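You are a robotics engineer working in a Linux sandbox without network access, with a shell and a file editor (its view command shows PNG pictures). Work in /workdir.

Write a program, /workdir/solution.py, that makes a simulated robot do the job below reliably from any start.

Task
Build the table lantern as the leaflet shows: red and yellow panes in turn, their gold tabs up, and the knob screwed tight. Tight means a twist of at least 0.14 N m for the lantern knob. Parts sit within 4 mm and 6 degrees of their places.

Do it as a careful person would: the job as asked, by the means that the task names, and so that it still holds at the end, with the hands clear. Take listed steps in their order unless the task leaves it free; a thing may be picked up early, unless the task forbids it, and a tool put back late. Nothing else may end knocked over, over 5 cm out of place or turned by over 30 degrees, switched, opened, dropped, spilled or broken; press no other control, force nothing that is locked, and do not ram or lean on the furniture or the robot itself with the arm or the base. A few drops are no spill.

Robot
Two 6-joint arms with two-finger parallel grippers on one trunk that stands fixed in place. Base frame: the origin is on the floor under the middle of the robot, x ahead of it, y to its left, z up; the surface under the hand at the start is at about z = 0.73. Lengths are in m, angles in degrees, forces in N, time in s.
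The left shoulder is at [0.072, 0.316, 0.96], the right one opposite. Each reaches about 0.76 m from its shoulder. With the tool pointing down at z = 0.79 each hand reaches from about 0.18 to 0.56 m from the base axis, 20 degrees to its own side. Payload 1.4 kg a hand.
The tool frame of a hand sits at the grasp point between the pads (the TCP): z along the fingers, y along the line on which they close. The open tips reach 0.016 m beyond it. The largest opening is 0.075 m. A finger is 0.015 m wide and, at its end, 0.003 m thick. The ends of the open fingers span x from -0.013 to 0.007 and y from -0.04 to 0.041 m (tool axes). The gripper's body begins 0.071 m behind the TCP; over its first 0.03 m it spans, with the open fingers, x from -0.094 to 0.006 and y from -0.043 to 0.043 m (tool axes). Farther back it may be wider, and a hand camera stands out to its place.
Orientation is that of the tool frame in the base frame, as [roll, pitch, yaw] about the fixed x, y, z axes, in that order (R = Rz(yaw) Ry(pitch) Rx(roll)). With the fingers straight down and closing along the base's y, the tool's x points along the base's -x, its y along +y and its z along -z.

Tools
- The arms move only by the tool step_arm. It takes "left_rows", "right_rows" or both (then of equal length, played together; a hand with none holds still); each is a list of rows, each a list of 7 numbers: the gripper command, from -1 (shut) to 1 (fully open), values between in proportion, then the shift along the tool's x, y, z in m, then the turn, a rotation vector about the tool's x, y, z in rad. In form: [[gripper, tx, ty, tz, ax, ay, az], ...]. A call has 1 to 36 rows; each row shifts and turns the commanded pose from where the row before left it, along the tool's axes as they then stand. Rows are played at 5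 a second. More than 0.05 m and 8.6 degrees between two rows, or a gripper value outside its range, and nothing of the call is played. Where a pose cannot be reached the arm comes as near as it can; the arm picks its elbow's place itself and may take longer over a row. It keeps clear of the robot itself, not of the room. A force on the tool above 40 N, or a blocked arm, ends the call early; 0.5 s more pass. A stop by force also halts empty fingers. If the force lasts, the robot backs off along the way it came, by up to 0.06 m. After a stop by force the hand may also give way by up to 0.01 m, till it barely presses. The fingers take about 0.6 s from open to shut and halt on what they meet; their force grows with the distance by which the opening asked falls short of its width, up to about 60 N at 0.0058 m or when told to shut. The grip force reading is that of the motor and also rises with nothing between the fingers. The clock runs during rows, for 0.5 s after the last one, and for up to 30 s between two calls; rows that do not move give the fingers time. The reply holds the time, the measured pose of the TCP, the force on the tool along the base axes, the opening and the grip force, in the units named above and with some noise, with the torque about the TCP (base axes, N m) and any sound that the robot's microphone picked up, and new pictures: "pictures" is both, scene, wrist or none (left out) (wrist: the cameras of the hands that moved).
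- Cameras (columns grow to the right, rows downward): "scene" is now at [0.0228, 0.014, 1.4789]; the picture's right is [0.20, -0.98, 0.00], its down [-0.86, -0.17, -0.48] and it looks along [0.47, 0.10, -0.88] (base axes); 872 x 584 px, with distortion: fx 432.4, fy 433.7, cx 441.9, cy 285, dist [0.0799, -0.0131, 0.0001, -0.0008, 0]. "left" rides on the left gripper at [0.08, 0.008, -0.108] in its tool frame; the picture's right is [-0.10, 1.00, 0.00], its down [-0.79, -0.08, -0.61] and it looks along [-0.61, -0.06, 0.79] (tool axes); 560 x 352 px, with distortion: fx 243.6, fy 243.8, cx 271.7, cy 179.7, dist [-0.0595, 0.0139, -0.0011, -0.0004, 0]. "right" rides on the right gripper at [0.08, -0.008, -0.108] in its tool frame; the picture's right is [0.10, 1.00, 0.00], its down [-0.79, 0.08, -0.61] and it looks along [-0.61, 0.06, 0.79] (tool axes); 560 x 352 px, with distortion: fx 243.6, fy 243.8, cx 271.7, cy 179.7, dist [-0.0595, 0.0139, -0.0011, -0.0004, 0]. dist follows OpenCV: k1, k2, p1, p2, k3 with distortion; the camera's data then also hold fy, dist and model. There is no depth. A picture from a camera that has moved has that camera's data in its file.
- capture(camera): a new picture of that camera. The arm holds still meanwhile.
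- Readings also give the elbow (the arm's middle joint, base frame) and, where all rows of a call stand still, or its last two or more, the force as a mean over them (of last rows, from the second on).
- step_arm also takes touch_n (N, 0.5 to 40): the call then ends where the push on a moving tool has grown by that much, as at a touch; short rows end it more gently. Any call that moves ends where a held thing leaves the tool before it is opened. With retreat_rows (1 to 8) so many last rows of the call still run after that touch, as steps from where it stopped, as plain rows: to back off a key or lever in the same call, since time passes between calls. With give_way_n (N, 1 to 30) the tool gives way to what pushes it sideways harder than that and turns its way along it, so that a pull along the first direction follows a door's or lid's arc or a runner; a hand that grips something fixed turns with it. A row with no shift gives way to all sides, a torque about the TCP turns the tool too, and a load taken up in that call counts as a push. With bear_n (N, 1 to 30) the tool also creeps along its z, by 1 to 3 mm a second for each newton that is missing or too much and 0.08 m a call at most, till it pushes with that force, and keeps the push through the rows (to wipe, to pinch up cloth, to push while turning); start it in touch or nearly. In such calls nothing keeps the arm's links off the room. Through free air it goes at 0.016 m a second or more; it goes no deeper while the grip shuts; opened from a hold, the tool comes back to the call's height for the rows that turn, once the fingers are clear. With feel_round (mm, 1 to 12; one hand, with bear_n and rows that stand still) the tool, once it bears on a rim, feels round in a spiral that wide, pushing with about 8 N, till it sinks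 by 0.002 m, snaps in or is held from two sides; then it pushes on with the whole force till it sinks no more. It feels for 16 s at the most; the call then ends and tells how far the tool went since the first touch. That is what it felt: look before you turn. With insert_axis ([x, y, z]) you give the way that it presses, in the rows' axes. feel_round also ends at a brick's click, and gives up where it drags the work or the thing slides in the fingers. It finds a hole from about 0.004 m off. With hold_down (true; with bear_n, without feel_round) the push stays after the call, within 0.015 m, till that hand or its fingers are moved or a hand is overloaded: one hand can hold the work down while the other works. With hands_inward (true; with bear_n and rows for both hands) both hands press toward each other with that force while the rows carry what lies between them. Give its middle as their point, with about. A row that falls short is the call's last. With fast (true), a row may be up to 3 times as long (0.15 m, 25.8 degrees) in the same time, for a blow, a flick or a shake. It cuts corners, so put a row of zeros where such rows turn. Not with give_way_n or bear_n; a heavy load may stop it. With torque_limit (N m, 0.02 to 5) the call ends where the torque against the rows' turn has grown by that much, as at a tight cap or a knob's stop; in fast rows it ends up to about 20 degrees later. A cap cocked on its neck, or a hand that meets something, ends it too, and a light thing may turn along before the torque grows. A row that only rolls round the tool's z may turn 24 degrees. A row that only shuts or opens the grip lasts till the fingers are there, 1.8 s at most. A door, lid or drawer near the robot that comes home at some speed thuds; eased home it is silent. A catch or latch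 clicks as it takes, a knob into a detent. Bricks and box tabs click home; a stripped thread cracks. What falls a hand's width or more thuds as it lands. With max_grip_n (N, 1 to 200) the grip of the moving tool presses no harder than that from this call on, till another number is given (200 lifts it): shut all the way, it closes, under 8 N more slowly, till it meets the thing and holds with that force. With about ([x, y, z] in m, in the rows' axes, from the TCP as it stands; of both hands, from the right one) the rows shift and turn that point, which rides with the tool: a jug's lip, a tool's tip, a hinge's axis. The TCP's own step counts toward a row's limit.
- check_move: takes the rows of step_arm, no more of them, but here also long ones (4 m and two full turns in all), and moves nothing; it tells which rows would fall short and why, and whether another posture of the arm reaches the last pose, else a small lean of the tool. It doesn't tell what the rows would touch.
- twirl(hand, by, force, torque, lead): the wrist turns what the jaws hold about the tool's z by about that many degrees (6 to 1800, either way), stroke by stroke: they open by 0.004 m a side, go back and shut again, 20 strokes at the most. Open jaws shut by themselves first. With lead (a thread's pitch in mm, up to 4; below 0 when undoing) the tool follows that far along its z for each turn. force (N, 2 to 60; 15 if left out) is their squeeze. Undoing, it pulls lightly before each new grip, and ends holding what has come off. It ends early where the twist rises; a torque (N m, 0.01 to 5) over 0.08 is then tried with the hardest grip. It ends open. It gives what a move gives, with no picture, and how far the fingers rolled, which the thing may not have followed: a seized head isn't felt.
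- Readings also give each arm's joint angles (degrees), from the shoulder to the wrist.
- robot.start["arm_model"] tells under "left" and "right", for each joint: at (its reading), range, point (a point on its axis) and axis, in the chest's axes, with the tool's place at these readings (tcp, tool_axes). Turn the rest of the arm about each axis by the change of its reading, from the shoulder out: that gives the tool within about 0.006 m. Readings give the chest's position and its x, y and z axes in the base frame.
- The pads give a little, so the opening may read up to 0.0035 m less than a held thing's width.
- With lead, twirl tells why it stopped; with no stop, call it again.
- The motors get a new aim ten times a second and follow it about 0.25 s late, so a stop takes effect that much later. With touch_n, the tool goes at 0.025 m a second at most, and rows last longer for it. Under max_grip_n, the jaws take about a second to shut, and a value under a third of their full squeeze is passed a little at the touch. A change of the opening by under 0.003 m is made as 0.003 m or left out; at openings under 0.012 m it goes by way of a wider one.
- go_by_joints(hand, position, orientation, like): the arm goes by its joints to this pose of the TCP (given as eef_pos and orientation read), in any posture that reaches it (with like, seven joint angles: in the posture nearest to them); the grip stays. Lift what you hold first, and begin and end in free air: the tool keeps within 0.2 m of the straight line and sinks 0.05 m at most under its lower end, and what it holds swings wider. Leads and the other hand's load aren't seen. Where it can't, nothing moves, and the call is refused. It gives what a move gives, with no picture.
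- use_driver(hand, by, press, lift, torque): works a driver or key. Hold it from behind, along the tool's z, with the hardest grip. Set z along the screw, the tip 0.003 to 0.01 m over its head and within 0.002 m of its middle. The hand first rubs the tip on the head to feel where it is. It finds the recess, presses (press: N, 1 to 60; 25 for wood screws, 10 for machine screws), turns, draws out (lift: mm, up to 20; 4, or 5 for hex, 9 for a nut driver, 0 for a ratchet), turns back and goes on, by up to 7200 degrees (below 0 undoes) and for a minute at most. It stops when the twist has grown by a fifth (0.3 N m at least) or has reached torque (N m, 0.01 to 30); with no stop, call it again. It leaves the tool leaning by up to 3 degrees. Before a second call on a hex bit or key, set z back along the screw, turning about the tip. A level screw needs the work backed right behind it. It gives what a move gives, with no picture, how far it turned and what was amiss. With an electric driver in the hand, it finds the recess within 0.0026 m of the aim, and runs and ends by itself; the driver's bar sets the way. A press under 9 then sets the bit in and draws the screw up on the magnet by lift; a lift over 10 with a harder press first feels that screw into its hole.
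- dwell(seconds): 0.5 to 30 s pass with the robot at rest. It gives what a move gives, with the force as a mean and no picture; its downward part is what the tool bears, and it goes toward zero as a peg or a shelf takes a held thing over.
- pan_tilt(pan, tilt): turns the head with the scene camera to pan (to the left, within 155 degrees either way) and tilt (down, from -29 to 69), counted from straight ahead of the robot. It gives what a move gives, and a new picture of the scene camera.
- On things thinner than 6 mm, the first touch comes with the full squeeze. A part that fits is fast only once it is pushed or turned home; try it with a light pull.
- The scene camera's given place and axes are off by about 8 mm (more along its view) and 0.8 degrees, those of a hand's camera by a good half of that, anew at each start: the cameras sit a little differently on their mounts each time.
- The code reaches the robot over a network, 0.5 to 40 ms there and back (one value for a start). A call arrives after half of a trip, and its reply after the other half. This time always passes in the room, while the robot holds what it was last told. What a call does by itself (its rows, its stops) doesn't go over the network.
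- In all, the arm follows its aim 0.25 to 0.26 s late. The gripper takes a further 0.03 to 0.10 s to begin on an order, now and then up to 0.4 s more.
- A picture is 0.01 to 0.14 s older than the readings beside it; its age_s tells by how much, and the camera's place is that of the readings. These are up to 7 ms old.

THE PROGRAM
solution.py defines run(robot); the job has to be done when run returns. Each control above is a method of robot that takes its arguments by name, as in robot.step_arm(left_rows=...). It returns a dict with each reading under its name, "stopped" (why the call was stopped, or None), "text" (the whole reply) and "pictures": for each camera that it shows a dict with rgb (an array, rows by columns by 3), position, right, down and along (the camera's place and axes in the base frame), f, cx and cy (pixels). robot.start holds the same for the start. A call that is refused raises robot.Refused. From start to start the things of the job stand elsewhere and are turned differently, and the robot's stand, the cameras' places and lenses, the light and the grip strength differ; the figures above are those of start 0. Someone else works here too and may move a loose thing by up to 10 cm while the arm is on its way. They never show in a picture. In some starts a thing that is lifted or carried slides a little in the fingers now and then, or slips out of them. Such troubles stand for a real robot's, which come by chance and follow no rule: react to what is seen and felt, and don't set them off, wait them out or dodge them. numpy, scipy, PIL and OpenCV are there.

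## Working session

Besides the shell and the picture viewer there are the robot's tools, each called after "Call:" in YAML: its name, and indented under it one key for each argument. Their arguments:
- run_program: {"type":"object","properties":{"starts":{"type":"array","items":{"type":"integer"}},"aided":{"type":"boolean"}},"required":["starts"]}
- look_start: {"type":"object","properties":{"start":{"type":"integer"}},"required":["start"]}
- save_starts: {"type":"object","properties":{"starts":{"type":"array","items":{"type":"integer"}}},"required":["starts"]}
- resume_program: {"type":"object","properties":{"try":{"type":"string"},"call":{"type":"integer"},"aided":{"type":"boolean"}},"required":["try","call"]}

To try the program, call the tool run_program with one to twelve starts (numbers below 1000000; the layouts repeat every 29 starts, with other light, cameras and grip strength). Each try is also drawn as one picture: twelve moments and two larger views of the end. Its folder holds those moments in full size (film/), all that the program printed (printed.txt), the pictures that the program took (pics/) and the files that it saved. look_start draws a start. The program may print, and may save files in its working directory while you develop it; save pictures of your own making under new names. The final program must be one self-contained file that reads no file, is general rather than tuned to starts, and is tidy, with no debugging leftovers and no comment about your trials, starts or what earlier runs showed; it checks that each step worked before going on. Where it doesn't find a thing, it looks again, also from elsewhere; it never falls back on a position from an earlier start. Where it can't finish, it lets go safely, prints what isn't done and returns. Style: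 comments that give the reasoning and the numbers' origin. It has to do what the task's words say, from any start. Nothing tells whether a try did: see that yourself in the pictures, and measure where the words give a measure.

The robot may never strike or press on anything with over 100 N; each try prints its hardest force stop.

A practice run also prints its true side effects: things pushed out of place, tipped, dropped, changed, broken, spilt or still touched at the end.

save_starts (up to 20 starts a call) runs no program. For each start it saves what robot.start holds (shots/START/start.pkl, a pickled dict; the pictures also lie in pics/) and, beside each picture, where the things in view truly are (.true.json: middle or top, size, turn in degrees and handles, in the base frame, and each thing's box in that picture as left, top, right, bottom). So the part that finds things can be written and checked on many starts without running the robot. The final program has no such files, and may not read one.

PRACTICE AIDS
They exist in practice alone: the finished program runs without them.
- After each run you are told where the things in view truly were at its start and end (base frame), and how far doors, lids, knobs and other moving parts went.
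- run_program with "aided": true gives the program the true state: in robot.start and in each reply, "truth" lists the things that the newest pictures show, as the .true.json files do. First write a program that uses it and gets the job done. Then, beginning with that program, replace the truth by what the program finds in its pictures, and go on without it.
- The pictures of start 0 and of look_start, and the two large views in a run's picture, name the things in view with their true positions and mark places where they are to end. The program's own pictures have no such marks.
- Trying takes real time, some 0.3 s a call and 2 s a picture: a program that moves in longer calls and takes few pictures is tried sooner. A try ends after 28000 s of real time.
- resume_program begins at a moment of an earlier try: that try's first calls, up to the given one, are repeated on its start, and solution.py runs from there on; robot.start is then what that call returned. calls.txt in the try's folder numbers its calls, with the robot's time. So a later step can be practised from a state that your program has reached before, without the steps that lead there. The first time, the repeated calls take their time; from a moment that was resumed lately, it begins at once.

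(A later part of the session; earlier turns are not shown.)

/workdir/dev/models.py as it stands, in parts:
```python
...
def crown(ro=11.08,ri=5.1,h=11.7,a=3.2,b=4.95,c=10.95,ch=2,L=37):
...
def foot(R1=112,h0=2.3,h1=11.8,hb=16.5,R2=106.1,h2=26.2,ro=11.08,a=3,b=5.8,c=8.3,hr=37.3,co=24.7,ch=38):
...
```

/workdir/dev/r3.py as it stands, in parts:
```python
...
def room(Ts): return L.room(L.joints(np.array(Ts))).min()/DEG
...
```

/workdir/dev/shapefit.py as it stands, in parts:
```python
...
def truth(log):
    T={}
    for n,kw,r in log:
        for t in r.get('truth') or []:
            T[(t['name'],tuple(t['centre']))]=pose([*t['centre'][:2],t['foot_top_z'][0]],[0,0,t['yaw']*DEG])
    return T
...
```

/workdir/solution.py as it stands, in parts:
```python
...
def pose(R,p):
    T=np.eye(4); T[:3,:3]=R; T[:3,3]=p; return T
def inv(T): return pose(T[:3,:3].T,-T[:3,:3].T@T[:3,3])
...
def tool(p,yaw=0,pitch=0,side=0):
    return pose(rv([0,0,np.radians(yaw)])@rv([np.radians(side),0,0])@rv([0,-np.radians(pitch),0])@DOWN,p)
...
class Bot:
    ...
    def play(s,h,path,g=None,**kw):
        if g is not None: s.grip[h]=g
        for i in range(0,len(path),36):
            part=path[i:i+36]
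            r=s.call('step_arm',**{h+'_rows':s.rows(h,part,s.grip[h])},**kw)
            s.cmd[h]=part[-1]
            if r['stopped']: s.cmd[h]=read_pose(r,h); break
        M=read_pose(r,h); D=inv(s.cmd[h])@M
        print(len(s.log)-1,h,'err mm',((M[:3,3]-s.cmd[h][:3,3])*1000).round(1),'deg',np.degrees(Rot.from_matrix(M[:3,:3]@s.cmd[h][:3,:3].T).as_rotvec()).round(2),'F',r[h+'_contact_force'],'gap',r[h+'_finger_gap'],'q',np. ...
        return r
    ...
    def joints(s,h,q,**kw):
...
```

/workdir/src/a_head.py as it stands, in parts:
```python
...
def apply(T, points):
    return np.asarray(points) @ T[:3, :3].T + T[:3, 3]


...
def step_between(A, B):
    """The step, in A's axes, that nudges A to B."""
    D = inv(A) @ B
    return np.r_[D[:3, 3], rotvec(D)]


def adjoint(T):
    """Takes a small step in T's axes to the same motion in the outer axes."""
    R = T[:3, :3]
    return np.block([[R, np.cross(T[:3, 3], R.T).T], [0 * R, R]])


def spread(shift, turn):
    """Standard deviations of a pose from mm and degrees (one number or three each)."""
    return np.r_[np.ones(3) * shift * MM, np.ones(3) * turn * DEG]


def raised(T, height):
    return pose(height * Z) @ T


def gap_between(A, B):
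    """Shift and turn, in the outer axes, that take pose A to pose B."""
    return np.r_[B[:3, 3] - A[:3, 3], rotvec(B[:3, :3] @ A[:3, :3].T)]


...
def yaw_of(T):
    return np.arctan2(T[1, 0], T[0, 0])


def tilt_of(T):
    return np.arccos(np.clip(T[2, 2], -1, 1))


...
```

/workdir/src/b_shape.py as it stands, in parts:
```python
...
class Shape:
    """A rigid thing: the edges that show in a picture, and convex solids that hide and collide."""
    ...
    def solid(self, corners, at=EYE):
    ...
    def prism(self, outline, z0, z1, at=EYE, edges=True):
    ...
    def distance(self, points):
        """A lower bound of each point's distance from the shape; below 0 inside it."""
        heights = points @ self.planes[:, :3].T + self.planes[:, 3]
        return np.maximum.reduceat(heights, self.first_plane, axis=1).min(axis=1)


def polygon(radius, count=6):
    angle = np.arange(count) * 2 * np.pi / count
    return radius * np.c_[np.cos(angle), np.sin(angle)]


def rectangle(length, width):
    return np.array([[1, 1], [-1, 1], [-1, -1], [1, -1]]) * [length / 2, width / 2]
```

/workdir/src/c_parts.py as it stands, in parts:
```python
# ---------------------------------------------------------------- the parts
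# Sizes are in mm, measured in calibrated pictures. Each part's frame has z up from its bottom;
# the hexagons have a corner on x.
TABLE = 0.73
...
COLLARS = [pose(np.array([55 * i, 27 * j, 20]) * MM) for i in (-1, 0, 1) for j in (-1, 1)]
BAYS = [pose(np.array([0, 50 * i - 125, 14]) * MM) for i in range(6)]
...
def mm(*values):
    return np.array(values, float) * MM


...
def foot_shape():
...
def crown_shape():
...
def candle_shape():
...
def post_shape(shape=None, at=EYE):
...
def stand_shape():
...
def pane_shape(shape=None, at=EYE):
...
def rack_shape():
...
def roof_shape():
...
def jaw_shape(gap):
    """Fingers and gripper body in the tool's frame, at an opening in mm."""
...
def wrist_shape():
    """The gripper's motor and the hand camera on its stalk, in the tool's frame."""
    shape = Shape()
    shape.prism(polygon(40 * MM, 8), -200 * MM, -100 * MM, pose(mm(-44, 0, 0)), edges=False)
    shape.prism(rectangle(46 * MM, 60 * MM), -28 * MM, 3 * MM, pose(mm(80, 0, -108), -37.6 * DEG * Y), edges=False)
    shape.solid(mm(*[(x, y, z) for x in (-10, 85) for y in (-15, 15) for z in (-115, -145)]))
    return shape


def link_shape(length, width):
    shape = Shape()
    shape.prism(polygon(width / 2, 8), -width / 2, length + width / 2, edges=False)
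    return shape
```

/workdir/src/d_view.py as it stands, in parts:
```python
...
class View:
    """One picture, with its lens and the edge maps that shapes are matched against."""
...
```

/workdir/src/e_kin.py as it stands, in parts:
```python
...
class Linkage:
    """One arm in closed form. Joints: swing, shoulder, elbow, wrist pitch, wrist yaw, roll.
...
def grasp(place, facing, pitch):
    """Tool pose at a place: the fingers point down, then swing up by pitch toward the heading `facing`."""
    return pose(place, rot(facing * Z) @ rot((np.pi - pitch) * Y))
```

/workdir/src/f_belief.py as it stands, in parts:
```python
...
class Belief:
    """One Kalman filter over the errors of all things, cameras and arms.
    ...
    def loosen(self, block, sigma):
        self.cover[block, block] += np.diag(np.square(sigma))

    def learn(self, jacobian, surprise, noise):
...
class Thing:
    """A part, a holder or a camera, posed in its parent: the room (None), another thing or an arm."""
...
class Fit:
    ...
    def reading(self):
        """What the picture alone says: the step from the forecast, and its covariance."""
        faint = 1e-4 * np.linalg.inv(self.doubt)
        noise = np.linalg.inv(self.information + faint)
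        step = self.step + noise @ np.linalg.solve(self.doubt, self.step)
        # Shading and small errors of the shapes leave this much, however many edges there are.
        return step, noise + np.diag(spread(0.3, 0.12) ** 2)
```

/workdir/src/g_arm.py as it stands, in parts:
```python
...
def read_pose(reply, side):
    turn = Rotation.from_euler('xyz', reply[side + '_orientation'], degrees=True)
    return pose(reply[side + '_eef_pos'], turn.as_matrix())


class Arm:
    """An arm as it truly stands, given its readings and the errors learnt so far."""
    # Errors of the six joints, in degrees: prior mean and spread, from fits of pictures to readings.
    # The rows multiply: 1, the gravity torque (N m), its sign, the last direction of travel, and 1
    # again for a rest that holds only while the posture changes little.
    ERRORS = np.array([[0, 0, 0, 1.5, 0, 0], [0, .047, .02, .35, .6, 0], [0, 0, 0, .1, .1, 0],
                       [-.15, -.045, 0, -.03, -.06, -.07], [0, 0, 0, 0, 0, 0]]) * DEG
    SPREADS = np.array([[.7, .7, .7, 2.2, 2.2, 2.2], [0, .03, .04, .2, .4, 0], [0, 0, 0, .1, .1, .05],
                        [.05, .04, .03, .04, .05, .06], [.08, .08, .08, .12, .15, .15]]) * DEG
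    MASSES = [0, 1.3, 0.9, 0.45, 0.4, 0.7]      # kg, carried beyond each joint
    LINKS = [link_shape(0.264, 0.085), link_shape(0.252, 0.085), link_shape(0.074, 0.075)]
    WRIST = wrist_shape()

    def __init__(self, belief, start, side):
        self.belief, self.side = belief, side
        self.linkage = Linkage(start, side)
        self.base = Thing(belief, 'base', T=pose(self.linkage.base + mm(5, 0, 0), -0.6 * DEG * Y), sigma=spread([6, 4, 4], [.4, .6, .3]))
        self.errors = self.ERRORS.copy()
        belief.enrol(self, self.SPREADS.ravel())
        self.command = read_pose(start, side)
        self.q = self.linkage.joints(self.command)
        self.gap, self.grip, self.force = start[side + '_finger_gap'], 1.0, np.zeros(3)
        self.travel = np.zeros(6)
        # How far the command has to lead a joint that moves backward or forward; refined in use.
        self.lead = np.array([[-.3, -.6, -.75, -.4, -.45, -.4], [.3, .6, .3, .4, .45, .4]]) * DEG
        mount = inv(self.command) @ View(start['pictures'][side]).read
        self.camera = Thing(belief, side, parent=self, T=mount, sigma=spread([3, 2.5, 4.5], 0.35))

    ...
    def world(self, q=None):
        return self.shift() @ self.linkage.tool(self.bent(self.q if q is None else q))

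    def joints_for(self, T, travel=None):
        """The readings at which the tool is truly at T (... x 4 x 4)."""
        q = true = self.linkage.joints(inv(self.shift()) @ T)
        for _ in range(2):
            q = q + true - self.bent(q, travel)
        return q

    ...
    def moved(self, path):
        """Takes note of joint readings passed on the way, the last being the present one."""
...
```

View /workdir/view/a.png

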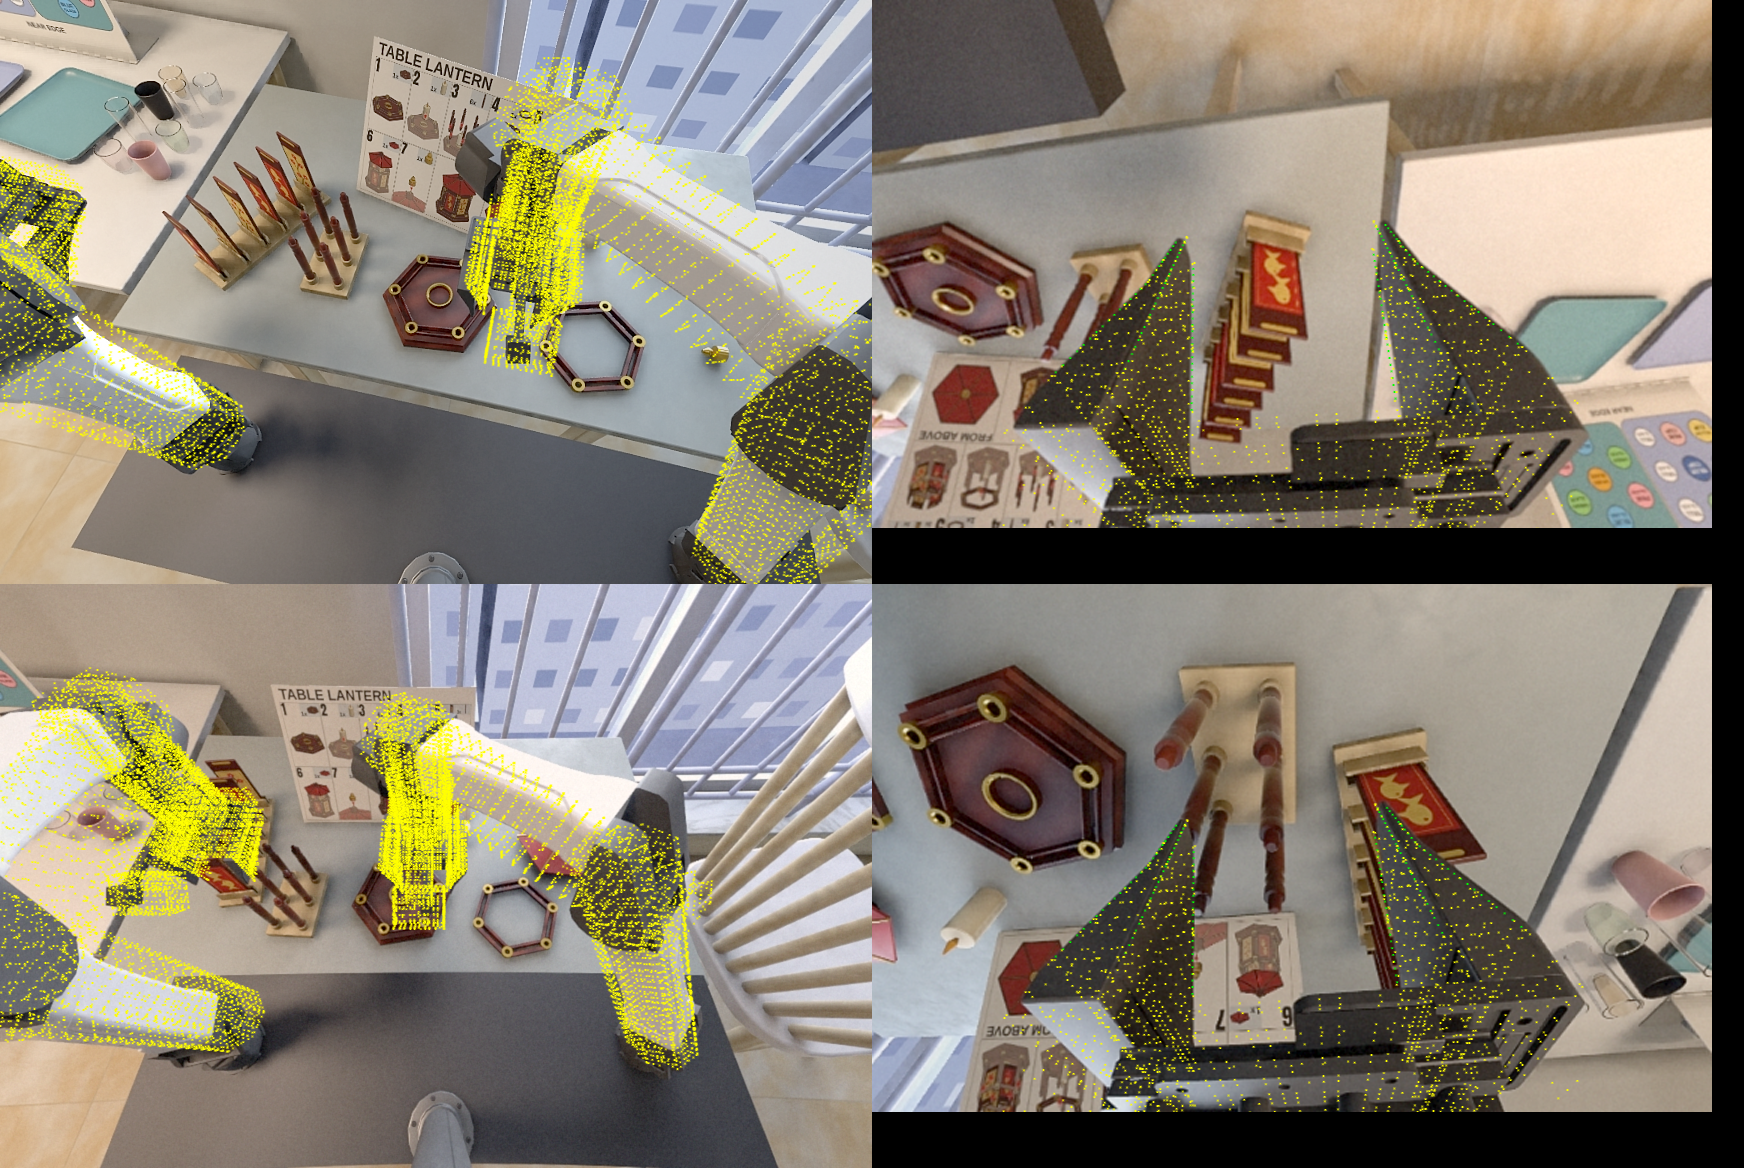

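```bash
cd /workdir && python3 - <<'EOF'
s=open('src/c_parts.py').read()
s=s.replace("shape.prism(rectangle(46 * MM, 60 * MM), -28 * MM, 3 * MM,","shape.prism(rectangle(34 * MM, 48 * MM), -28 * MM, 3 * MM,")
s=s.replace('''def link_shape(length, width):
    shape = Shape()
    shape.prism(polygon(width / 2, 8), -width / 2, length + width / 2, edges=False)
''','''def link_shape(length, near, far):
    """A link along z; it stands out by `near` on the inside of the arm's bend and by `far` outside."""
    shape = Shape()
    shape.solid(mm(*[(x, y, z) for x in (near, -far) for y in (-38, 38) for z in (-35, length + 35)]))
''')
open('src/c_parts.py','w').write(s)
s=open('src/g_arm.py').read()
s=s.replace("[link_shape(0.264, 0.085), link_shape(0.252, 0.085), link_shape(0.074, 0.075)]","[link_shape(264, 38, 38), link_shape(252, 35, 70), link_shape(74, 35, 70)]")
s=s.replace('''        mount = inv(self.command) @ View(start['pictures'][side]).read
        self.camera = Thing(belief, side, parent=self, T=mount,''','''        self.mount = inv(self.command) @ View(start['pictures'][side]).read
        self.camera = Thing(belief, side, parent=self, T=self.mount,''')
open('src/g_arm.py','w').write(s)
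EOF
cat > src/h_cell.py <<'EOF'


# ---------------------------------------------------------------- moving and looking

class Trouble(Exception):
    """A step did not go as planned; the caller looks again and retries or gives up."""


class Cell:
    """The robot, the things before it, and what is known of both."""

    # Folded over its own base, an arm hides nothing from the head and keeps off the furniture beside it.
    PARK = np.array([45, -40, 115, 80, 0, 0]) * DEG

    def __init__(self, robot):
        self.robot = robot
        self.belief = Belief()
        self.arms = self.left, self.right = [Arm(self.belief, robot.start, side) for side in ('left', 'right')]
        self.head = Thing(self.belief, 'scene')
        self.things = []

    def held(self, arm):
        return next((thing for thing in self.things if thing.parent is arm), None)

    # ------------------------------------------------------------ looking

    def hiders(self, camera, thing):
        """All that may stand between a camera and a thing, in the camera's frame."""
        back = inv(camera.world())
        hiders = [(other.shape, back @ other.world(), 0) for other in self.things if other is not thing and not other.lost]
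        for arm in self.arms:
            own = camera.parent is arm
            hiders += [(shape, back @ T, 0.7 * MM if own else 4 * MM) for shape, T in arm.bodies()[:1 if own else None]]
        return hiders

    def forecast(self, camera, thing):
        """A thing's pose in a camera's frame, and how that pose depends on the filter's errors."""
        T = thing.world()
        return inv(camera.world()) @ T, adjoint(inv(T)) @ (thing.jacobian() - camera.jacobian())

    def match(self, view, camera, thing):
        """Fits a thing in a picture and learns from it. True: found; False: not there; None: not in view."""
        T, jacobian = self.forecast(camera, thing)
        doubt, hiders = jacobian @ self.belief.cover @ jacobian.T, self.hiders(camera, thing)
        fit = Fit(view, thing.shape, T, doubt, hiders)
        if fit.length < 40:
            return None
        if thing.slip.any() and fit.share < 0.85:
            other = Fit(view, thing.shape, T, doubt + np.diag(thing.slip ** 2), hiders)
            if other.share > max(fit.share + 0.06, 0.5):
                fit = other
                self.belief.loosen(thing.block, thing.slip)
        self.fit = fit
        if fit.share < 0.45:
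            return False
        self.belief.learn(jacobian, *fit.reading())
        return True

    def picture(self, camera):
        view = View(self.robot.capture(camera=camera.name)['pictures'][camera.name])
        arm = camera.parent
        if arm:
            arm.moved([arm.linkage.joints(view.read @ inv(arm.mount))])
        return view

    def look(self, camera, things):
        """Takes a picture and matches these things in it, in this order."""
        view = self.picture(camera)
        return {thing: self.match(view, camera, thing) for thing in things if not thing.lost}

    def see_fingers(self, arm, view):
        """The fingers' outline in the hand's picture tells where the camera sits on its mount."""
        T = inv(arm.camera.T)
        jacobian = np.zeros((6, Belief.SIZE))
        jacobian[:, arm.camera.block] = -adjoint(arm.camera.T)
        fit = Fit(view, jaw_shape(round(arm.gap / MM)), T, jacobian @ self.belief.cover @ jacobian.T, [])
        self.fit = fit
        if fit.share > 0.45:
            self.belief.learn(jacobian, *fit.reading())

    def turn_head(self, pan, tilt):
        view = View(self.robot.pan_tilt(pan=pan, tilt=tilt)['pictures']['scene'])
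        self.head.put(None, view.read, spread([5, 5, 8], 0.7))
        return view

    # ------------------------------------------------------------ moving

    def note(self, arm, reply, path=()):
        for each in self.arms:
            q = each.linkage.joints(read_pose(reply, each.side))
            each.moved([*path[:-1], q] if each is arm and not reply['stopped'] else [q])
            each.gap, each.force = reply[each.side + '_finger_gap'], np.array(reply[each.side + '_contact_force'])
        if reply['stopped']:
            arm.command = read_pose(reply, arm.side)
        return reply

    def play(self, arm, aims, path=(), **options):
        """Commands joint angles, one set to a row. Returns the reply of the last call."""
        for first in range(0, len(aims), 36):
            rows = []
            for T in arm.linkage.tool(np.array(aims[first:first + 36])):
                rows.append([float(arm.grip), *step_between(arm.command, T).tolist()])
                arm.command = T
            reply = self.note(arm, self.robot.step_arm(**{arm.side + '_rows': rows}, **options), path[first:first + 36])
            if reply['stopped']:
                break
        return reply

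    def follow(self, arm, path, **options):
        """Leads the joints along a list of readings, each joint by as much as its friction holds it back."""
        anchor, aims = arm.q, []
        lead, run = arm.linkage.joints(arm.command) - anchor, np.zeros(6)
        for q in path:
            step = np.where(np.abs(q - anchor) > 0.07 * DEG, q - anchor, 0)
            lead = np.where(step > 0, arm.lead[1], np.where(step < 0, arm.lead[0], lead))
            run = np.where(step * run < 0, 0, run) + step
            anchor = anchor + step
            aims.append(np.clip(anchor + lead, Linkage.LOW, Linkage.HIGH))
        reply = self.play(arm, aims + aims[-1:], path + path[-1:], **options)
        if reply['stopped']:
            raise Trouble(reply['stopped'])
        lag = aims[-1] - arm.q
        for way, sliding in enumerate([run < -1.5 * DEG, run > 1.5 * DEG]):
            arm.lead[way] += 0.25 * (lag - arm.lead[way]) * (sliding & (np.abs(lag - arm.lead[way]) < 0.6 * DEG))

    def line(self, arm, T, pace=10 * MM, **options):
        """Moves the tool straight to a true pose, by `pace` a row."""
        start = arm.world()
        way = gap_between(start, T)
        count = int(max(np.linalg.norm(way[:3]) / pace, np.linalg.norm(way[3:]) / (3 * DEG))) + 1
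        poses = [pose(start[:3, 3] + share * way[:3], rot(share * way[3:]) @ start[:3, :3]) for share in np.arange(1, count + 1) / count]
        poses = np.array(poses)
        sense = (arm.joints_for(poses[-1]) - arm.joints_for(poses[-2] if count > 1 else start))
        travel = np.where(np.abs(arm.joints_for(poses[-1]) - arm.q) > 0.1 * DEG, np.sign(sense), arm.travel)
        self.follow(arm, list(arm.joints_for(poses, travel)), **options)

    def settle(self, arm, T, points, tolerance):
        """Corrects until points that ride on the tool lie level with where pose T would put them."""
        for _ in range(8):
            miss = np.abs((apply(arm.world(), points) - apply(T, points)) * [1, 1, 0.4]).max()
            if miss < tolerance:
                break
            self.line(arm, T)
        return miss

    def set_jaws(self, arm, opening, **options):
        arm.grip = np.clip(2 * opening / 0.075 - 1, -1, 1)
        reply = self.play(arm, [arm.linkage.joints(arm.command)] * 3, **options)
        if reply['stopped']:
            raise Trouble(reply['stopped'])

    def sync(self, arm):
        """Makes the robot's commanded pose the present one, which rows then count from."""
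        T = arm.linkage.tool(arm.q)
        angles = Rotation.from_matrix(T[:3, :3]).as_euler('xyz', degrees=True)
        self.note(arm, self.robot.go_by_joints(hand=arm.side, position=T[:3, 3].tolist(), orientation=angles.tolist()))
        arm.command = T

    # ------------------------------------------------------------ finding a way

    def obstacles(self, arm, skip=()):
        """Points on all that this arm must not touch."""
        bodies = [(thing.shape, thing.world()) for thing in self.things if not (thing.lost or thing.parent is arm or thing in skip)]
        bodies += next(other for other in self.arms if other is not arm).bodies()
        return np.vstack([apply(T, shape.skin) for shape, T in bodies])

    def clearance(self, arm, q, points, gap=None, load=None):
        """Distance of the arm and its load (shape, pose in the hand) from the points and the table, up to 40 mm."""
        bodies = arm.bodies(q, gap)
        if load:
            bodies.append((load[0], bodies[0][1] @ load[1]))
        least = 40 * MM
        for shape, T in bodies:
            corners = apply(T, shape.corners)
            low, high = corners.min(axis=0), corners.max(axis=0)
            least = min(least, low[2] - TABLE)
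            near = points[((points > low - least) & (points < high + least)).all(axis=1)]
            if len(near):
                least = min(least, shape.distance(apply(inv(T), near)).min())
        return least

    @staticmethod
    def between(arm, a, b):
        """Readings from a to b, at most 25 mm and 5 degrees apart at the tool."""
        T = arm.linkage.tool(np.linspace(a, b, 21))
        turns = Rotation.from_matrix(T[1:, :3, :3] @ T[:-1, :3, :3].transpose(0, 2, 1)).magnitude()
        count = 20 * max(np.linalg.norm(np.diff(T[:, :3, 3], axis=0), axis=1).max() / (25 * MM), turns.max() / (5 * DEG))
        return list(np.linspace(a, b, int(count) + 2)[1:])

    def route(self, arm, goal):
        """Readings that lead to the goal clear of everything: straight in the joints, or by raised poses."""
        thing = self.held(arm)
        load, points = thing and (thing.shape, thing.T), self.obstacles(arm)
        ends = [arm.q, goal]
        margin = [self.clearance(arm, q, points, load=load) - 2 * MM for q in ends]
        places = [arm.world(q) for q in ends]

        def free(a, b):
            # The open-loop error is up to 15 mm; near the ends the way may be as tight as they are.
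            for q in self.between(arm, a, b):
                here = arm.world(q)[:3, 3]
                needed = min(22 * MM, *(m + 0.1 * np.linalg.norm(here - T[:3, 3]) for m, T in zip(margin, places)))
                if self.clearance(arm, q, points, load=load) < needed:
                    return False
            return True

        random = np.random.default_rng(0)
        trees = [[[q]] for q in ends]
        for attempt in range(300):
            side = attempt % 2
            chain = trees[side][-1]
            for other in sorted(trees[1 - side], key=len)[:4]:
                if free(chain[-1], other[-1]):
                    stops = (other + chain[::-1]) if side else (chain + other[::-1])
                    return [q for a, b in zip(stops, stops[1:]) for q in self.between(arm, a, b) + [b]]
            trees = trees
            for _ in range(30):
                side = (attempt + 1) % 2
                chain = trees[side][random.integers(len(trees[side]))]
                T = arm.world(chain[-1])
                wild = min(1, attempt / 12)
                T = pose(T[:3, 3] + random.uniform(0.02, 0.1) * Z + wild * random.normal(0, 0.04, 3) - wild * 0.02 * X,
                         rot(wild * random.normal(0, 0.15, 3)) @ T[:3, :3])
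                q = arm.joints_for(T)
                if arm.linkage.room(q) > 2 * DEG and T[2, 3] < 1.2 and free(chain[-1], q):
                    trees[side].append(chain + [q])
                    break
        raise Trouble('no free way for the %s arm' % arm.side)

    def travel(self, arm, T):
        q = arm.joints_for(T)
        if arm.linkage.room(q) < 0:
            raise Trouble('out of reach of the %s arm' % arm.side)
        self.follow(arm, self.route(arm, q))

    def park(self, arm):
        q = self.PARK * [np.sign(arm.linkage.base[1]), 1, 1, 1, 1, 1]
        if np.abs(arm.q - q).max() > 3 * DEG:
            self.follow(arm, self.route(arm, q))
EOF
cat > dev/hooks.py <<'EOF'

# ======== development hooks (never part of the final program)
import pickle, time, os, sys, traceback
np.set_printoptions(precision=2,suppress=True,linewidth=170)
class Rec:
    def __init__(s,robot): s._r=robot; s.start=robot.start; s.Refused=robot.Refused; s.log=[('start',{},robot.start)]; s.n=0
    def __getattr__(s,name):
        if name.startswith('_'): raise AttributeError(name)
        def call(**kw):
            s.n+=1
            try: r=getattr(s._r,name)(**kw)
            except s.Refused as e: say('REFUSED',name,str(e)[:300]); raise
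            s.log.append((name,kw,{**r,'pictures':{c:{k:v for k,v in p.items() if k!='rgb'} for c,p in (r.get('pictures') or {}).items()}}))
            if r.get('stopped'): say('   STOPPED',name,r['stopped'])
            if 'sound' in r['text']: say('   SOUND',[l for l in r['text'].split('\n') if 'sound' in l])
            return r
        return call
REC=[None]; LOGF=[None]; T0=time.time()
def say(*a):
    if LOGF[0] is None: LOGF[0]=open('dev.txt','w')
    print('[%d]'%(REC[0].n if REC[0] else 0),*a,file=LOGF[0],flush=True)
_match=Cell.match; _picture=Cell.picture; OBS=[]
def match(self,view,camera,thing):
    T0,J=self.forecast(camera,thing); D=J@self.belief.cover@J.T; hid=self.hiders(camera,thing); self.fit=None
    r=_match(self,view,camera,thing); f=self.fit
    if f is not None:
        say('   see',camera.name,thing.name,r,'share %.2f len %d'%(f.share,f.length),'step',(f.step/spread(1,1)).round(1),'sd',(np.sqrt(np.diag(D))/spread(1,1)).round(1))
        OBS.append(dict(n=REC[0].n,cam=camera.name,name=thing.name,T0=T0,T=f.pose(),doubt=D,ok=r,share=f.share,camT=camera.world(),slip=thing.slip,
            others=[(t.name,inv(camera.world())@t.world()) for t in self.things if t is not thing and not t.lost],
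            arms=[(a.side,a.gap,[inv(camera.world())@T for sh,T in a.bodies()]) for a in self.arms]))
    return r
Cell.match=match
class _P(pickle.Pickler):
    def persistent_id(s,o):
        if isinstance(o,Rec): return 'robot'
        if isinstance(o,type) and globals().get(o.__name__) is o: return 'class:'+o.__name__
        if isinstance(o,View): return 'none'
def checkpoint(job,name):
    with open('cp_%s.pkl'%name,'wb') as f: _P(f).dump((REC[0].n,job))
    say('CHECKPOINT',name)
def restore(path):
    class U(pickle.Unpickler):
        def persistent_load(s,p): return REC[0] if p=='robot' else None if p=='none' else globals()[p[6:]]
    n,job=U(open(path,'rb')).load()
    if REC[0]: REC[0].n=n
    return job
def harness(body):
    def run(robot):
        REC[0]=Rec(robot); LOGF[0]=None; OBS.clear(); t=time.time(); c=time.process_time()
        try: body(REC[0])
        except Exception: say(traceback.format_exc()); print(traceback.format_exc()[-600:])
        finally:
            say('END real %.0f s, cpu %.0f s'%(time.time()-t,time.process_time()-c))
            pickle.dump(REC[0].log,open('log.pkl','wb')); pickle.dump(OBS,open('obs.pkl','wb'))
    return run
def mmv(v): return (np.asarray(v)/MM).round(1)
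def show(T): return '%s yaw %.1f tilt %.1f'%(mmv(T[:3,3]),yaw_of(T)/DEG,tilt_of(T)/DEG)
EOF
cat > build.sh <<'EOF'
#!/bin/sh
# build.sh            -> final solution.py ; build.sh EXP -> with dev hooks and dev/EXP.py
cd /workdir
if [ -z "$1" ]; then cat src/*.py > solution.py; else cat src/*.py dev/hooks.py $(for e in "$@"; do echo dev/$e.py; done) > solution.py; fi
python3 -c "import ast;ast.parse(open('solution.py').read())" && wc -l solution.py
EOF
chmod +x build.sh
cat > dev/aided.py <<'EOF'
def from_truth(c,truth):
    def T(t): return pose([*t['centre'][:2],t['foot_top_z'][0]],t['yaw']*DEG*Z)
    def add(name,shape,parent,T,sigma,slip=np.zeros(6)):
        t=Thing(c.belief,name,shape); t.put(parent,T,sigma,slip); c.things.append(t); return t
    g=lambda n:[t for t in truth if n in t['name']]
    rest=spread([2,2,.15],[.05,.05,1]); slip=spread([4,4,0],[0,0,3])
    c.foot=add('foot',foot_shape(),None,T(g('foot')[0]),rest,slip); c.crown=add('crown',crown_shape(),None,T(g('crown')[0]),rest,slip)
    c.roof=add('roof',roof_shape(),None,T(g('roof')[0]),rest,slip); c.candle=add('candle',candle_shape(),None,T(g('candle')[0]),rest*[1,1,1,1,1,0],slip*[1,1,0,0,0,0])
    def mean(L): M=T(L[0]); M[:3,3]=[*np.mean([t['centre'][:2] for t in L],0),TABLE]; return M
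    c.stand=add('stand',stand_shape(),None,mean(g('post')),rest,slip); c.rack=add('rack',rack_shape(),None,mean(g('pane')),rest,slip)
    c.posts=[add('post',post_shape(),c.stand,at,spread([.4,.4,.3],[.5,.5,0])) for at in COLLARS]
    c.panes=[add('pane',pane_shape(),c.rack,at,spread([1,.5,.3],[1,.3,.5])) for at in BAYS]
    for p in c.panes: p.colour=min(g('pane'),key=lambda t:np.linalg.norm(t['centre'][:2]-p.world()[:2,3]))['name'][0]
def begin(robot):
    c=Cell(robot)
    for a in c.arms:
        c.see_fingers(a,View(robot.start['pictures'][a.side])); say('fingers',c.fit.share,c.fit.step/spread(1,1))
        c.sync(a); say(robot.log[-1][2]['text'][:200].replace('\n',' | '))
        c.park(a)
    v=c.turn_head(0,58); from_truth(c,robot.log[-1][2]['truth'])
    for t in c.things: c.match(v,c.head,t)
    say('head',step_between(v.read,c.head.T)/spread(1,1))
    return c
EOF
cat > dev/e1.py <<'EOF'
def body(robot):
    c=begin(robot)
    for a in c.arms:
        f=c.foot.world()[:3,3]; h=np.arctan2(*(f-a.linkage.base)[1::-1])
        for dz,dh,p in [(0.27,0,25),(0.22,30,20),(0.22,-30,30),(0.17,0,15)]:
            c.travel(a,grasp(f+dz*Z,h+dh*DEG,p*DEG)); c.look(a.camera,c.things[:6])
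        say('errors',a.errors/DEG,'lead',a.lead/DEG)
        rng=np.random.default_rng(0); pts=np.array([[0,0,0],[0.04,0,0.11]])
        for k in range(8):
            T=grasp(f+[*rng.uniform(-.06,.06,2),0.2],h+rng.uniform(-.6,.6),25*DEG); c.travel(a,raised(T,0.03)); c.line(a,T)
            out=[]
            for i in range(5):
                out.append(mmv(apply(a.world(),pts[1])-apply(T,pts[1])).tolist()); c.line(a,T)
            say('settle',out)
            q=a.q.copy(); T1=a.world(); c.line(a,raised(T,-0.03),pace=4*MM); say('  descend',mmv(apply(a.world(),pts[1])-apply(raised(T,-.03),pts[1])))
            if k<2:
                q=a.q.copy()
                for s in (1,4,20): c.note(a,robot.dwell(seconds=s)); say('  creep',s,(a.q-q)/DEG,'cmd-q',(a.linkage.joints(a.command)-a.q)/DEG)
        say('lead',a.lead/DEG)
        if a is c.right:
            cr=c.crown.world()[:3,3]; T=grasp(cr+[0,0,0.03],np.arctan2(*(cr-a.linkage.base)[1::-1]),15*DEG); c.travel(a,raised(T,0.1)); c.look(a.camera,c.things[:4]); c.set_jaws(a,0); c.line(a,T)
            for z in (-10,-15,-20,-30,-40,-50):
                try: c.line(a,raised(T,z*MM),pace=3*MM)
                except Trouble: break
                say('press',z,mmv(a.world()[:3,3]-cr),'F',a.force,'cmd-q',(a.linkage.joints(a.command)-a.q)/DEG,robot.log[-1][2]['right_wrist_torque'])
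            say('q',a.q/DEG)
            c.line(a,raised(T,0.1))
        c.park(a)
    c.turn_head(-55,35); c.turn_head(0,58)
run=harness(body)
EOF
./build.sh aided e1
```

```text
1127 solution.py
```

Call:
run_program:
  starts: [27]
  aided: true

```text
start 27: the program ran to its end; ended at 181 s after 84 calls; force stops 0; side effects: none; picture: runs/006_start27/film.png
truly, at the start (base frame, m): lantern foot middle [0.399, 0.136, 0.75], turned -92.0 degrees; battery candle middle [0.544, 0.077, 0.777], turned 3.0 degrees; lantern post middle [0.305, 0.367, 0.82], turned -163.0 degrees; lantern post middle [0.358, 0.383, 0.82], turned -163.0 degrees; lantern post middle [0.41, 0.4, 0.82], turned -163.0 degrees; lantern post middle [0.321, 0.315, 0.82], turned -163.0 degrees; lantern post middle [0.374, 0.332, 0.82], turned -163.0 degrees; lantern post middle [0.426, 0.348, 0.82], turned -163.0 degrees; fish pane middle [0.336, 0.507, 0.82], turned -94.0 degrees; blossom pane middle [0.384, 0.504, 0.82], turned -94.0 degrees; fish pane middle [0.483, 0.497, 0.82], turned -94.0 degrees; blossom pane middle [0.436, 0.5, 0.82], turned -94.0 degrees; fish pane middle [0.533, 0.494, 0.82], turned -94.0 degrees; blossom pane middle [0.583, 0.491, 0.82], turned -94.0 degrees; crown frame middle [0.34, -0.144, 0.736], turned -71.0 degrees; lantern roof middle [0.583, -0.159, 0.779], turned -6.0 degrees
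truly, at the end (base frame, m): lantern foot middle [0.399, 0.136, 0.75], turned -92.0 degrees; battery candle middle [0.544, 0.077, 0.777], turned 3.0 degrees; lantern post middle [0.305, 0.367, 0.82], turned -163.0 degrees; lantern post middle [0.358, 0.383, 0.82], turned -163.0 degrees; lantern post middle [0.41, 0.4, 0.82], turned -163.0 degrees; lantern post middle [0.321, 0.315, 0.82], turned -163.0 degrees; lantern post middle [0.374, 0.332, 0.82], turned -163.0 degrees; lantern post middle [0.426, 0.348, 0.82], turned -163.0 degrees; fish pane middle [0.336, 0.507, 0.82], turned -94.0 degrees; blossom pane middle [0.384, 0.504, 0.82], turned -94.0 degrees; fish pane middle [0.483, 0.497, 0.82], turned -94.0 degrees; blossom pane middle [0.436, 0.5, 0.82], turned -94.0 degrees; fish pane middle [0.533, 0.494, 0.82], turned -94.0 degrees; blossom pane middle [0.583, 0.491, 0.82], turned -94.0 degrees; crown frame middle [0.34, -0.144, 0.736], turned -71.0 degrees; lantern roof middle [0.583, -0.159, 0.779], turned -6.0 degrees
Traceback (most recent call last):
  File "solution.py", line 1067, in run
    try: body(REC[0])
         ~~~~^^^^^^^^
  File "solution.py", line 1103, in body
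    c.travel(a,grasp(f+dz*Z,h+dh*DEG,p*DEG)); c.look(a.camera,c.things[:6])
    ~~~~~~~~^^^^^^^^^^^^^^^^^^^^^^^^^^^^^^^^
  File "solution.py", line 1011, in travel
    raise Trouble('out of reach of the %s arm' % arm.side)
<run_path>.Trouble: out of reach of the right arm
```

```bash
cd /workdir && wc -l src/*.py | tail -1; cut -c1-200 runs/006_start27/dev.txt
```

```text
 1017 total
[0] fingers 0.9054312059945053 [ -1.77 -10.06   1.67   0.37  -0.15  -0.03]
[1] time_s: 1.1 | left_eef_pos: [0.1862, 0.629, 0.9614] | left_orientation: [179.0, -0.4, -179.7] | left_contact_force: [0.0, 0.6, -0.1] | left_wrist_torque: [0.02, 0.01, -0.02] | left_finger_gap: 0.0
[2] fingers 0.9054054054054054 [-2.12  2.42 -0.84 -0.04 -0.31  0.39]
[3] time_s: 5.7 | left_eef_pos: [0.1549, 0.3923, 1.0484] | left_orientation: [-179.4, 25.7, -135.1] | left_contact_force: [-0.5, 2.4, 2.1] | left_wrist_torque: [0.04, -0.02, -0.07] | left_finger_gap: 
[5]    see scene foot True share 0.75 len 1807 step [15.7 -0.9  7.3  0.2 -0.5 -0.2] sd [11.6 11.3  8.7  0.7  0.7  1.2]
[5]    see scene crown True share 0.90 len 1405 step [ 1.6 -1.6  2.3 -0.2 -0.2  0.3] sd [3.  3.7 2.1 0.2 0.3 1.1]
[5]    see scene roof True share 0.74 len 862 step [ 4.3 -1.4  1.  -0.1 -0.2  0.2] sd [2.6 2.9 1.  0.2 0.2 1.1]
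[5]    see scene candle True share 0.95 len 121 step [-0.9 -0.4 -0.1 -0.   0.   0. ] sd [2.4 2.4 0.8 0.2 0.2 0.3]
[5]    see scene stand True share 0.63 len 489 step [-2.  -0.9 -0.1  0.   0.   0. ] sd [2.9 2.2 1.3 0.2 0.2 1. ]
[5]    see scene rack True share 0.70 len 933 step [-0.5  0.9  0.5 -0.   0.  -0. ] sd [2.2 2.7 1.4 0.2 0.1 1. ]
[5]    see scene post True share 0.49 len 95 step [-0.   0.2 -0.  -0.2  0.  -0. ] sd [0.8 0.7 1.  0.5 0.5 0.3]
[5]    see scene post True share 0.78 len 90 step [ 0.   0.  -0.1 -0.1  0.1 -0. ] sd [0.8 0.7 1.  0.5 0.5 0.3]
[5]    see scene post True share 0.78 len 97 step [-0. -0. -0.  0.  0. -0.] sd [0.8 0.6 1.  0.5 0.5 0.3]
[5]    see scene post True share 0.82 len 90 step [ 0.1  0.1 -0.1 -0.1  0.2 -0. ] sd [0.8 0.6 1.  0.5 0.5 0.3]
[5]    see scene post True share 0.84 len 98 step [ 0.   0.1 -0.1 -0.1  0.1  0. ] sd [0.8 0.7 1.1 0.5 0.5 0.3]
[5]    see scene post True share 0.79 len 91 step [ 0.1  0.1 -0.1 -0.2  0.2  0. ] sd [0.8 0.7 1.  0.5 0.5 0.3]
[5]    see scene pane True share 0.67 len 404 step [-0.4  0.1  0.2 -1.4 -0.  -0.1] sd [1.4 0.8 1.2 1.  0.3 0.5]
[5]    see scene pane True share 0.68 len 388 step [-0.4 -0.1  0.   0.5 -0.1  0.1] sd [1.3 0.8 1.1 1.  0.3 0.5]
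[5]    see scene pane True share 0.68 len 377 step [-0.4  0.1  0.2 -1.5 -0.   0. ] sd [1.2 0.8 1.  1.  0.3 0.5]
[5]    see scene pane True share 0.67 len 302 step [-0.5  0.  -0.   0.4 -0.1 -0.1] sd [1.2 0.8 1.  1.  0.3 0.5]
[5]    see scene pane True share 0.67 len 329 step [-0.7 -0.  -0.   0.3 -0.1 -0.1] sd [1.2 0.8 1.  1.  0.3 0.5]
[5]    see scene pane True share 0.70 len 295 step [-0.7 -0.   0.   0.2 -0.1 -0. ] sd [1.3 0.7 1.  1.  0.3 0.5]
[5] head [-2.79 -0.58  9.77 -0.33 -0.92  0.09]
[7]    see left foot True share 0.83 len 975 step [10.3 -5.2  1.4 -0.6 -1.8  3. ] sd [18.8 21.3  8.5  2.5  2.3  2.4]
[7]    see left crown True share 0.82 len 1567 step [-0.4 -0.7  0.5 -0.2 -0.  -0.1] sd [1.2 1.6 1.9 0.4 0.4 0.4]
[7]    see left roof True share 0.59 len 752 step [ 0.6 -5.2  0.5 -0.1 -0.1 -0.8] sd [0.7 0.8 0.9 0.1 0.2 0.3]
[7]    see left candle True share 0.84 len 183 step [-0.1  0.9 -0.2 -0.   0.   0.1] sd [0.9 0.8 0.7 0.1 0.2 0.2]
[9]    see left foot True share 0.80 len 1544 step [-0.4 -0.  -0.3 -0.  -0.   0.1] sd [1.5 1.7 1.  0.3 0.3 0.2]
[9]    see left crown True share 0.67 len 394 step [ 0.3  0.7 -0.2  0.   0.   0.1] sd [0.6 0.8 0.8 0.2 0.1 0.2]
[9]    see left roof True share 0.46 len 1243 step [ 0.2  0.3 -0.2 -0.1  0.1  0.5] sd [0.8 0.9 0.7 0.1 0.2 0.4]
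[9]    see left candle True share 0.77 len 193 step [ 0.1 -0.1  0.   0.  -0.  -0. ] sd [0.6 0.5 0.4 0.1 0.1 0.2]
[9]    see left stand True share 0.68 len 244 step [ 0.4 -0.6  0.4 -0.   0.   0.2] sd [0.8 0.5 0.6 0.1 0.1 0.3]
[9]    see left rack True share 0.66 len 760 step [ 0.1  0.2  0.4  0.   0.  -0. ] sd [0.7 0.7 0.7 0.1 0.1 0.2]
[11]    see left foot True share 0.76 len 1195 step [ 0.2  0.2 -0.1 -0.  -0.   0.1] sd [1.8 1.9 1.  0.3 0.3 0.2]
[11]    see left crown True share 0.76 len 1337 step [ 0.4 -0.1  0.6 -0.1 -0.1  0. ] sd [0.7 0.8 0.7 0.1 0.1 0.2]
[11]    see left roof False share 0.44 len 769 step [ 0.  -0.5  0.5 -0.  -0.1 -0.1] sd [0.6 0.8 0.6 0.1 0.1 0.2]
[11]    see left candle True share 0.86 len 217 step [ 0.2  0.3  0.1 -0.   0.   0. ] sd [0.5 0.6 0.5 0.1 0.1 0.2]
[13]    see left foot True share 0.83 len 2034 step [ 0.2 -0.4 -0.7 -0.   0.  -0. ] sd [1.2 1.3 0.9 0.2 0.2 0.2]
[13]    see left crown True share 0.84 len 1421 step [ 0.1 -0.1 -0.4  0.   0.  -0. ] sd [0.5 0.7 0.6 0.1 0.1 0.2]
[13]    see left roof True share 0.53 len 399 step [-0.1 -0.5  0.4 -0.  -0.1 -0. ] sd [0.6 0.7 0.5 0.1 0.1 0.2]
[13]    see left candle True share 0.87 len 205 step [-0.1  0.1 -0.1 -0.   0.   0. ] sd [0.5 0.4 0.4 0.1 0.1 0.2]
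[13] errors [[-0.37 -0.1   0.31  1.26 -0.72  3.14]
 [ 0.    0.04  0.03  0.35  0.62  0.  ]
 [ 0.    0.    0.    0.1   0.11  0.  ]
 [-0.16 -0.04 -0.   -0.03 -0.06 -0.07]
 [ 0.02 -0.03 -0.01  0.03  0.01  0.02]] lead [[-0.23 -0.58 -0.65 -0.38 -0.4  -0.46]
 [ 0.34  0.66  0.26  0.51  0.55  0.47]]
[20] settle [[-1.5, 1.2, 0.5], [-1.4, -0.9, -1.6], [-1.8, 1.4, -0.9], [0.1, 0.5, -0.8], [-0.2, -0.5, -0.4]]
[21]   descend [ 1.4 -0.7  1.6]
[22]   creep 1 [-0.01 -0.01  0.04 -0.03 -0.   -0.01] cmd-q [-0.17  0.67  0.59 -0.68  0.54  0.21]
[23]   creep 4 [-0.03 -0.02  0.17 -0.06 -0.06 -0.01] cmd-q [-0.15  0.68  0.47 -0.65  0.59  0.21]
[24]   creep 20 [-0.07  0.16  0.25 -0.05  0.02  0.02] cmd-q [-0.11  0.5   0.38 -0.65  0.51  0.18]
[31] settle [[1.5, -1.7, 0.1], [0.3, -0.5, -0.1], [-1.7, -0.1, 0.6], [1.8, 1.8, 0.8], [-1.6, 0.1, -0.3]]
[32]   descend [-1.3 -0.4 -1.8]
[33]   creep 1 [-0.01 -0.    0.05 -0.05 -0.   -0.01] cmd-q [-0.18  0.62  0.05 -0.26  0.46 -0.12]
[34]   creep 4 [-0.05  0.08  0.01  0.06 -0.05 -0.08] cmd-q [-0.14  0.54  0.09 -0.37  0.51 -0.04]
[35]   creep 20 [-0.21  0.14  0.26 -0.1  -0.11 -0.17] cmd-q [ 0.01  0.48 -0.16 -0.22  0.57  0.04]
[42] settle [[-1.5, 1.2, -1.6], [-1.9, 0.3, -1.3], [-1.7, 0.2, -1.3], [-1.7, 0.2, -1.2], [-1.7, 0.2, -1.2]]
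[43]   descend [ 1.4 -1.2  0.4]
[50] settle [[0.2, 0.4, -0.2], [-1.2, -0.6, -0.0], [-0.0, 0.1, -0.2], [-0.0, 0.1, -0.1], [0.1, 0.1, -0.1]]
[51]   descend [ 0.2  0.2 -0.3]
[58] settle [[-1.1, -1.3, -0.3], [-1.3, 0.8, -1.3], [-1.0, 1.1, -1.0], [-0.9, 1.1, -1.0], [-1.0, 0.9, -1.0]]
[59]   descend [ 0.3 -0.1  1.9]
[66] settle [[-0.3, 1.1, -0.2], [0.4, -0.6, -0.7], [-0.7, 0.9, -1.5], [-1.5, -0.2, -0.1], [-0.8, 0.6, -0.4]]
[67]   descend [ 1.4 -0.  -0.1]
[74] settle [[-0.7, 0.2, 1.0], [0.2, 0.6, 0.1], [-0.1, 0.2, -0.2], [-0.6, -0.8, -0.5], [-0.5, 1.0, -1.1]]
[75]   descend [-1.3  0.2  0.2]
[82] settle [[0.4, -0.5, -1.4], [-0.4, -0.3, -1.8], [0.9, -0.3, 1.0], [1.4, -1.4, 1.0], [-1.8, 1.2, -0.6]]
[83]   descend [ 0.6  0.2 -0.5]
[83] lead [[-0.29 -0.39 -0.93 -0.3  -0.37 -0.5 ]
 [ 0.28  0.67  0.16  0.49  0.5   0.48]]
[84] Traceback (most recent call last):
  File "solution.py", line 1067, in run
    try: body(REC[0])
         ~~~~^^^^^^^^
  File "solution.py", line 1103, in body
    c.travel(a,grasp(f+dz*Z,h+dh*DEG,p*DEG)); c.look(a.camera,c.things[:6])
    ~~~~~~~~^^^^^^^^^^^^^^^^^^^^^^^^^^^^^^^^
  File "solution.py", line 1011, in travel
    raise Trouble('out of reach of the %s arm' % arm.side)
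<run_path>.Trouble: out of reach of the right arm

[84] END real 99 s, cpu 7 s
```

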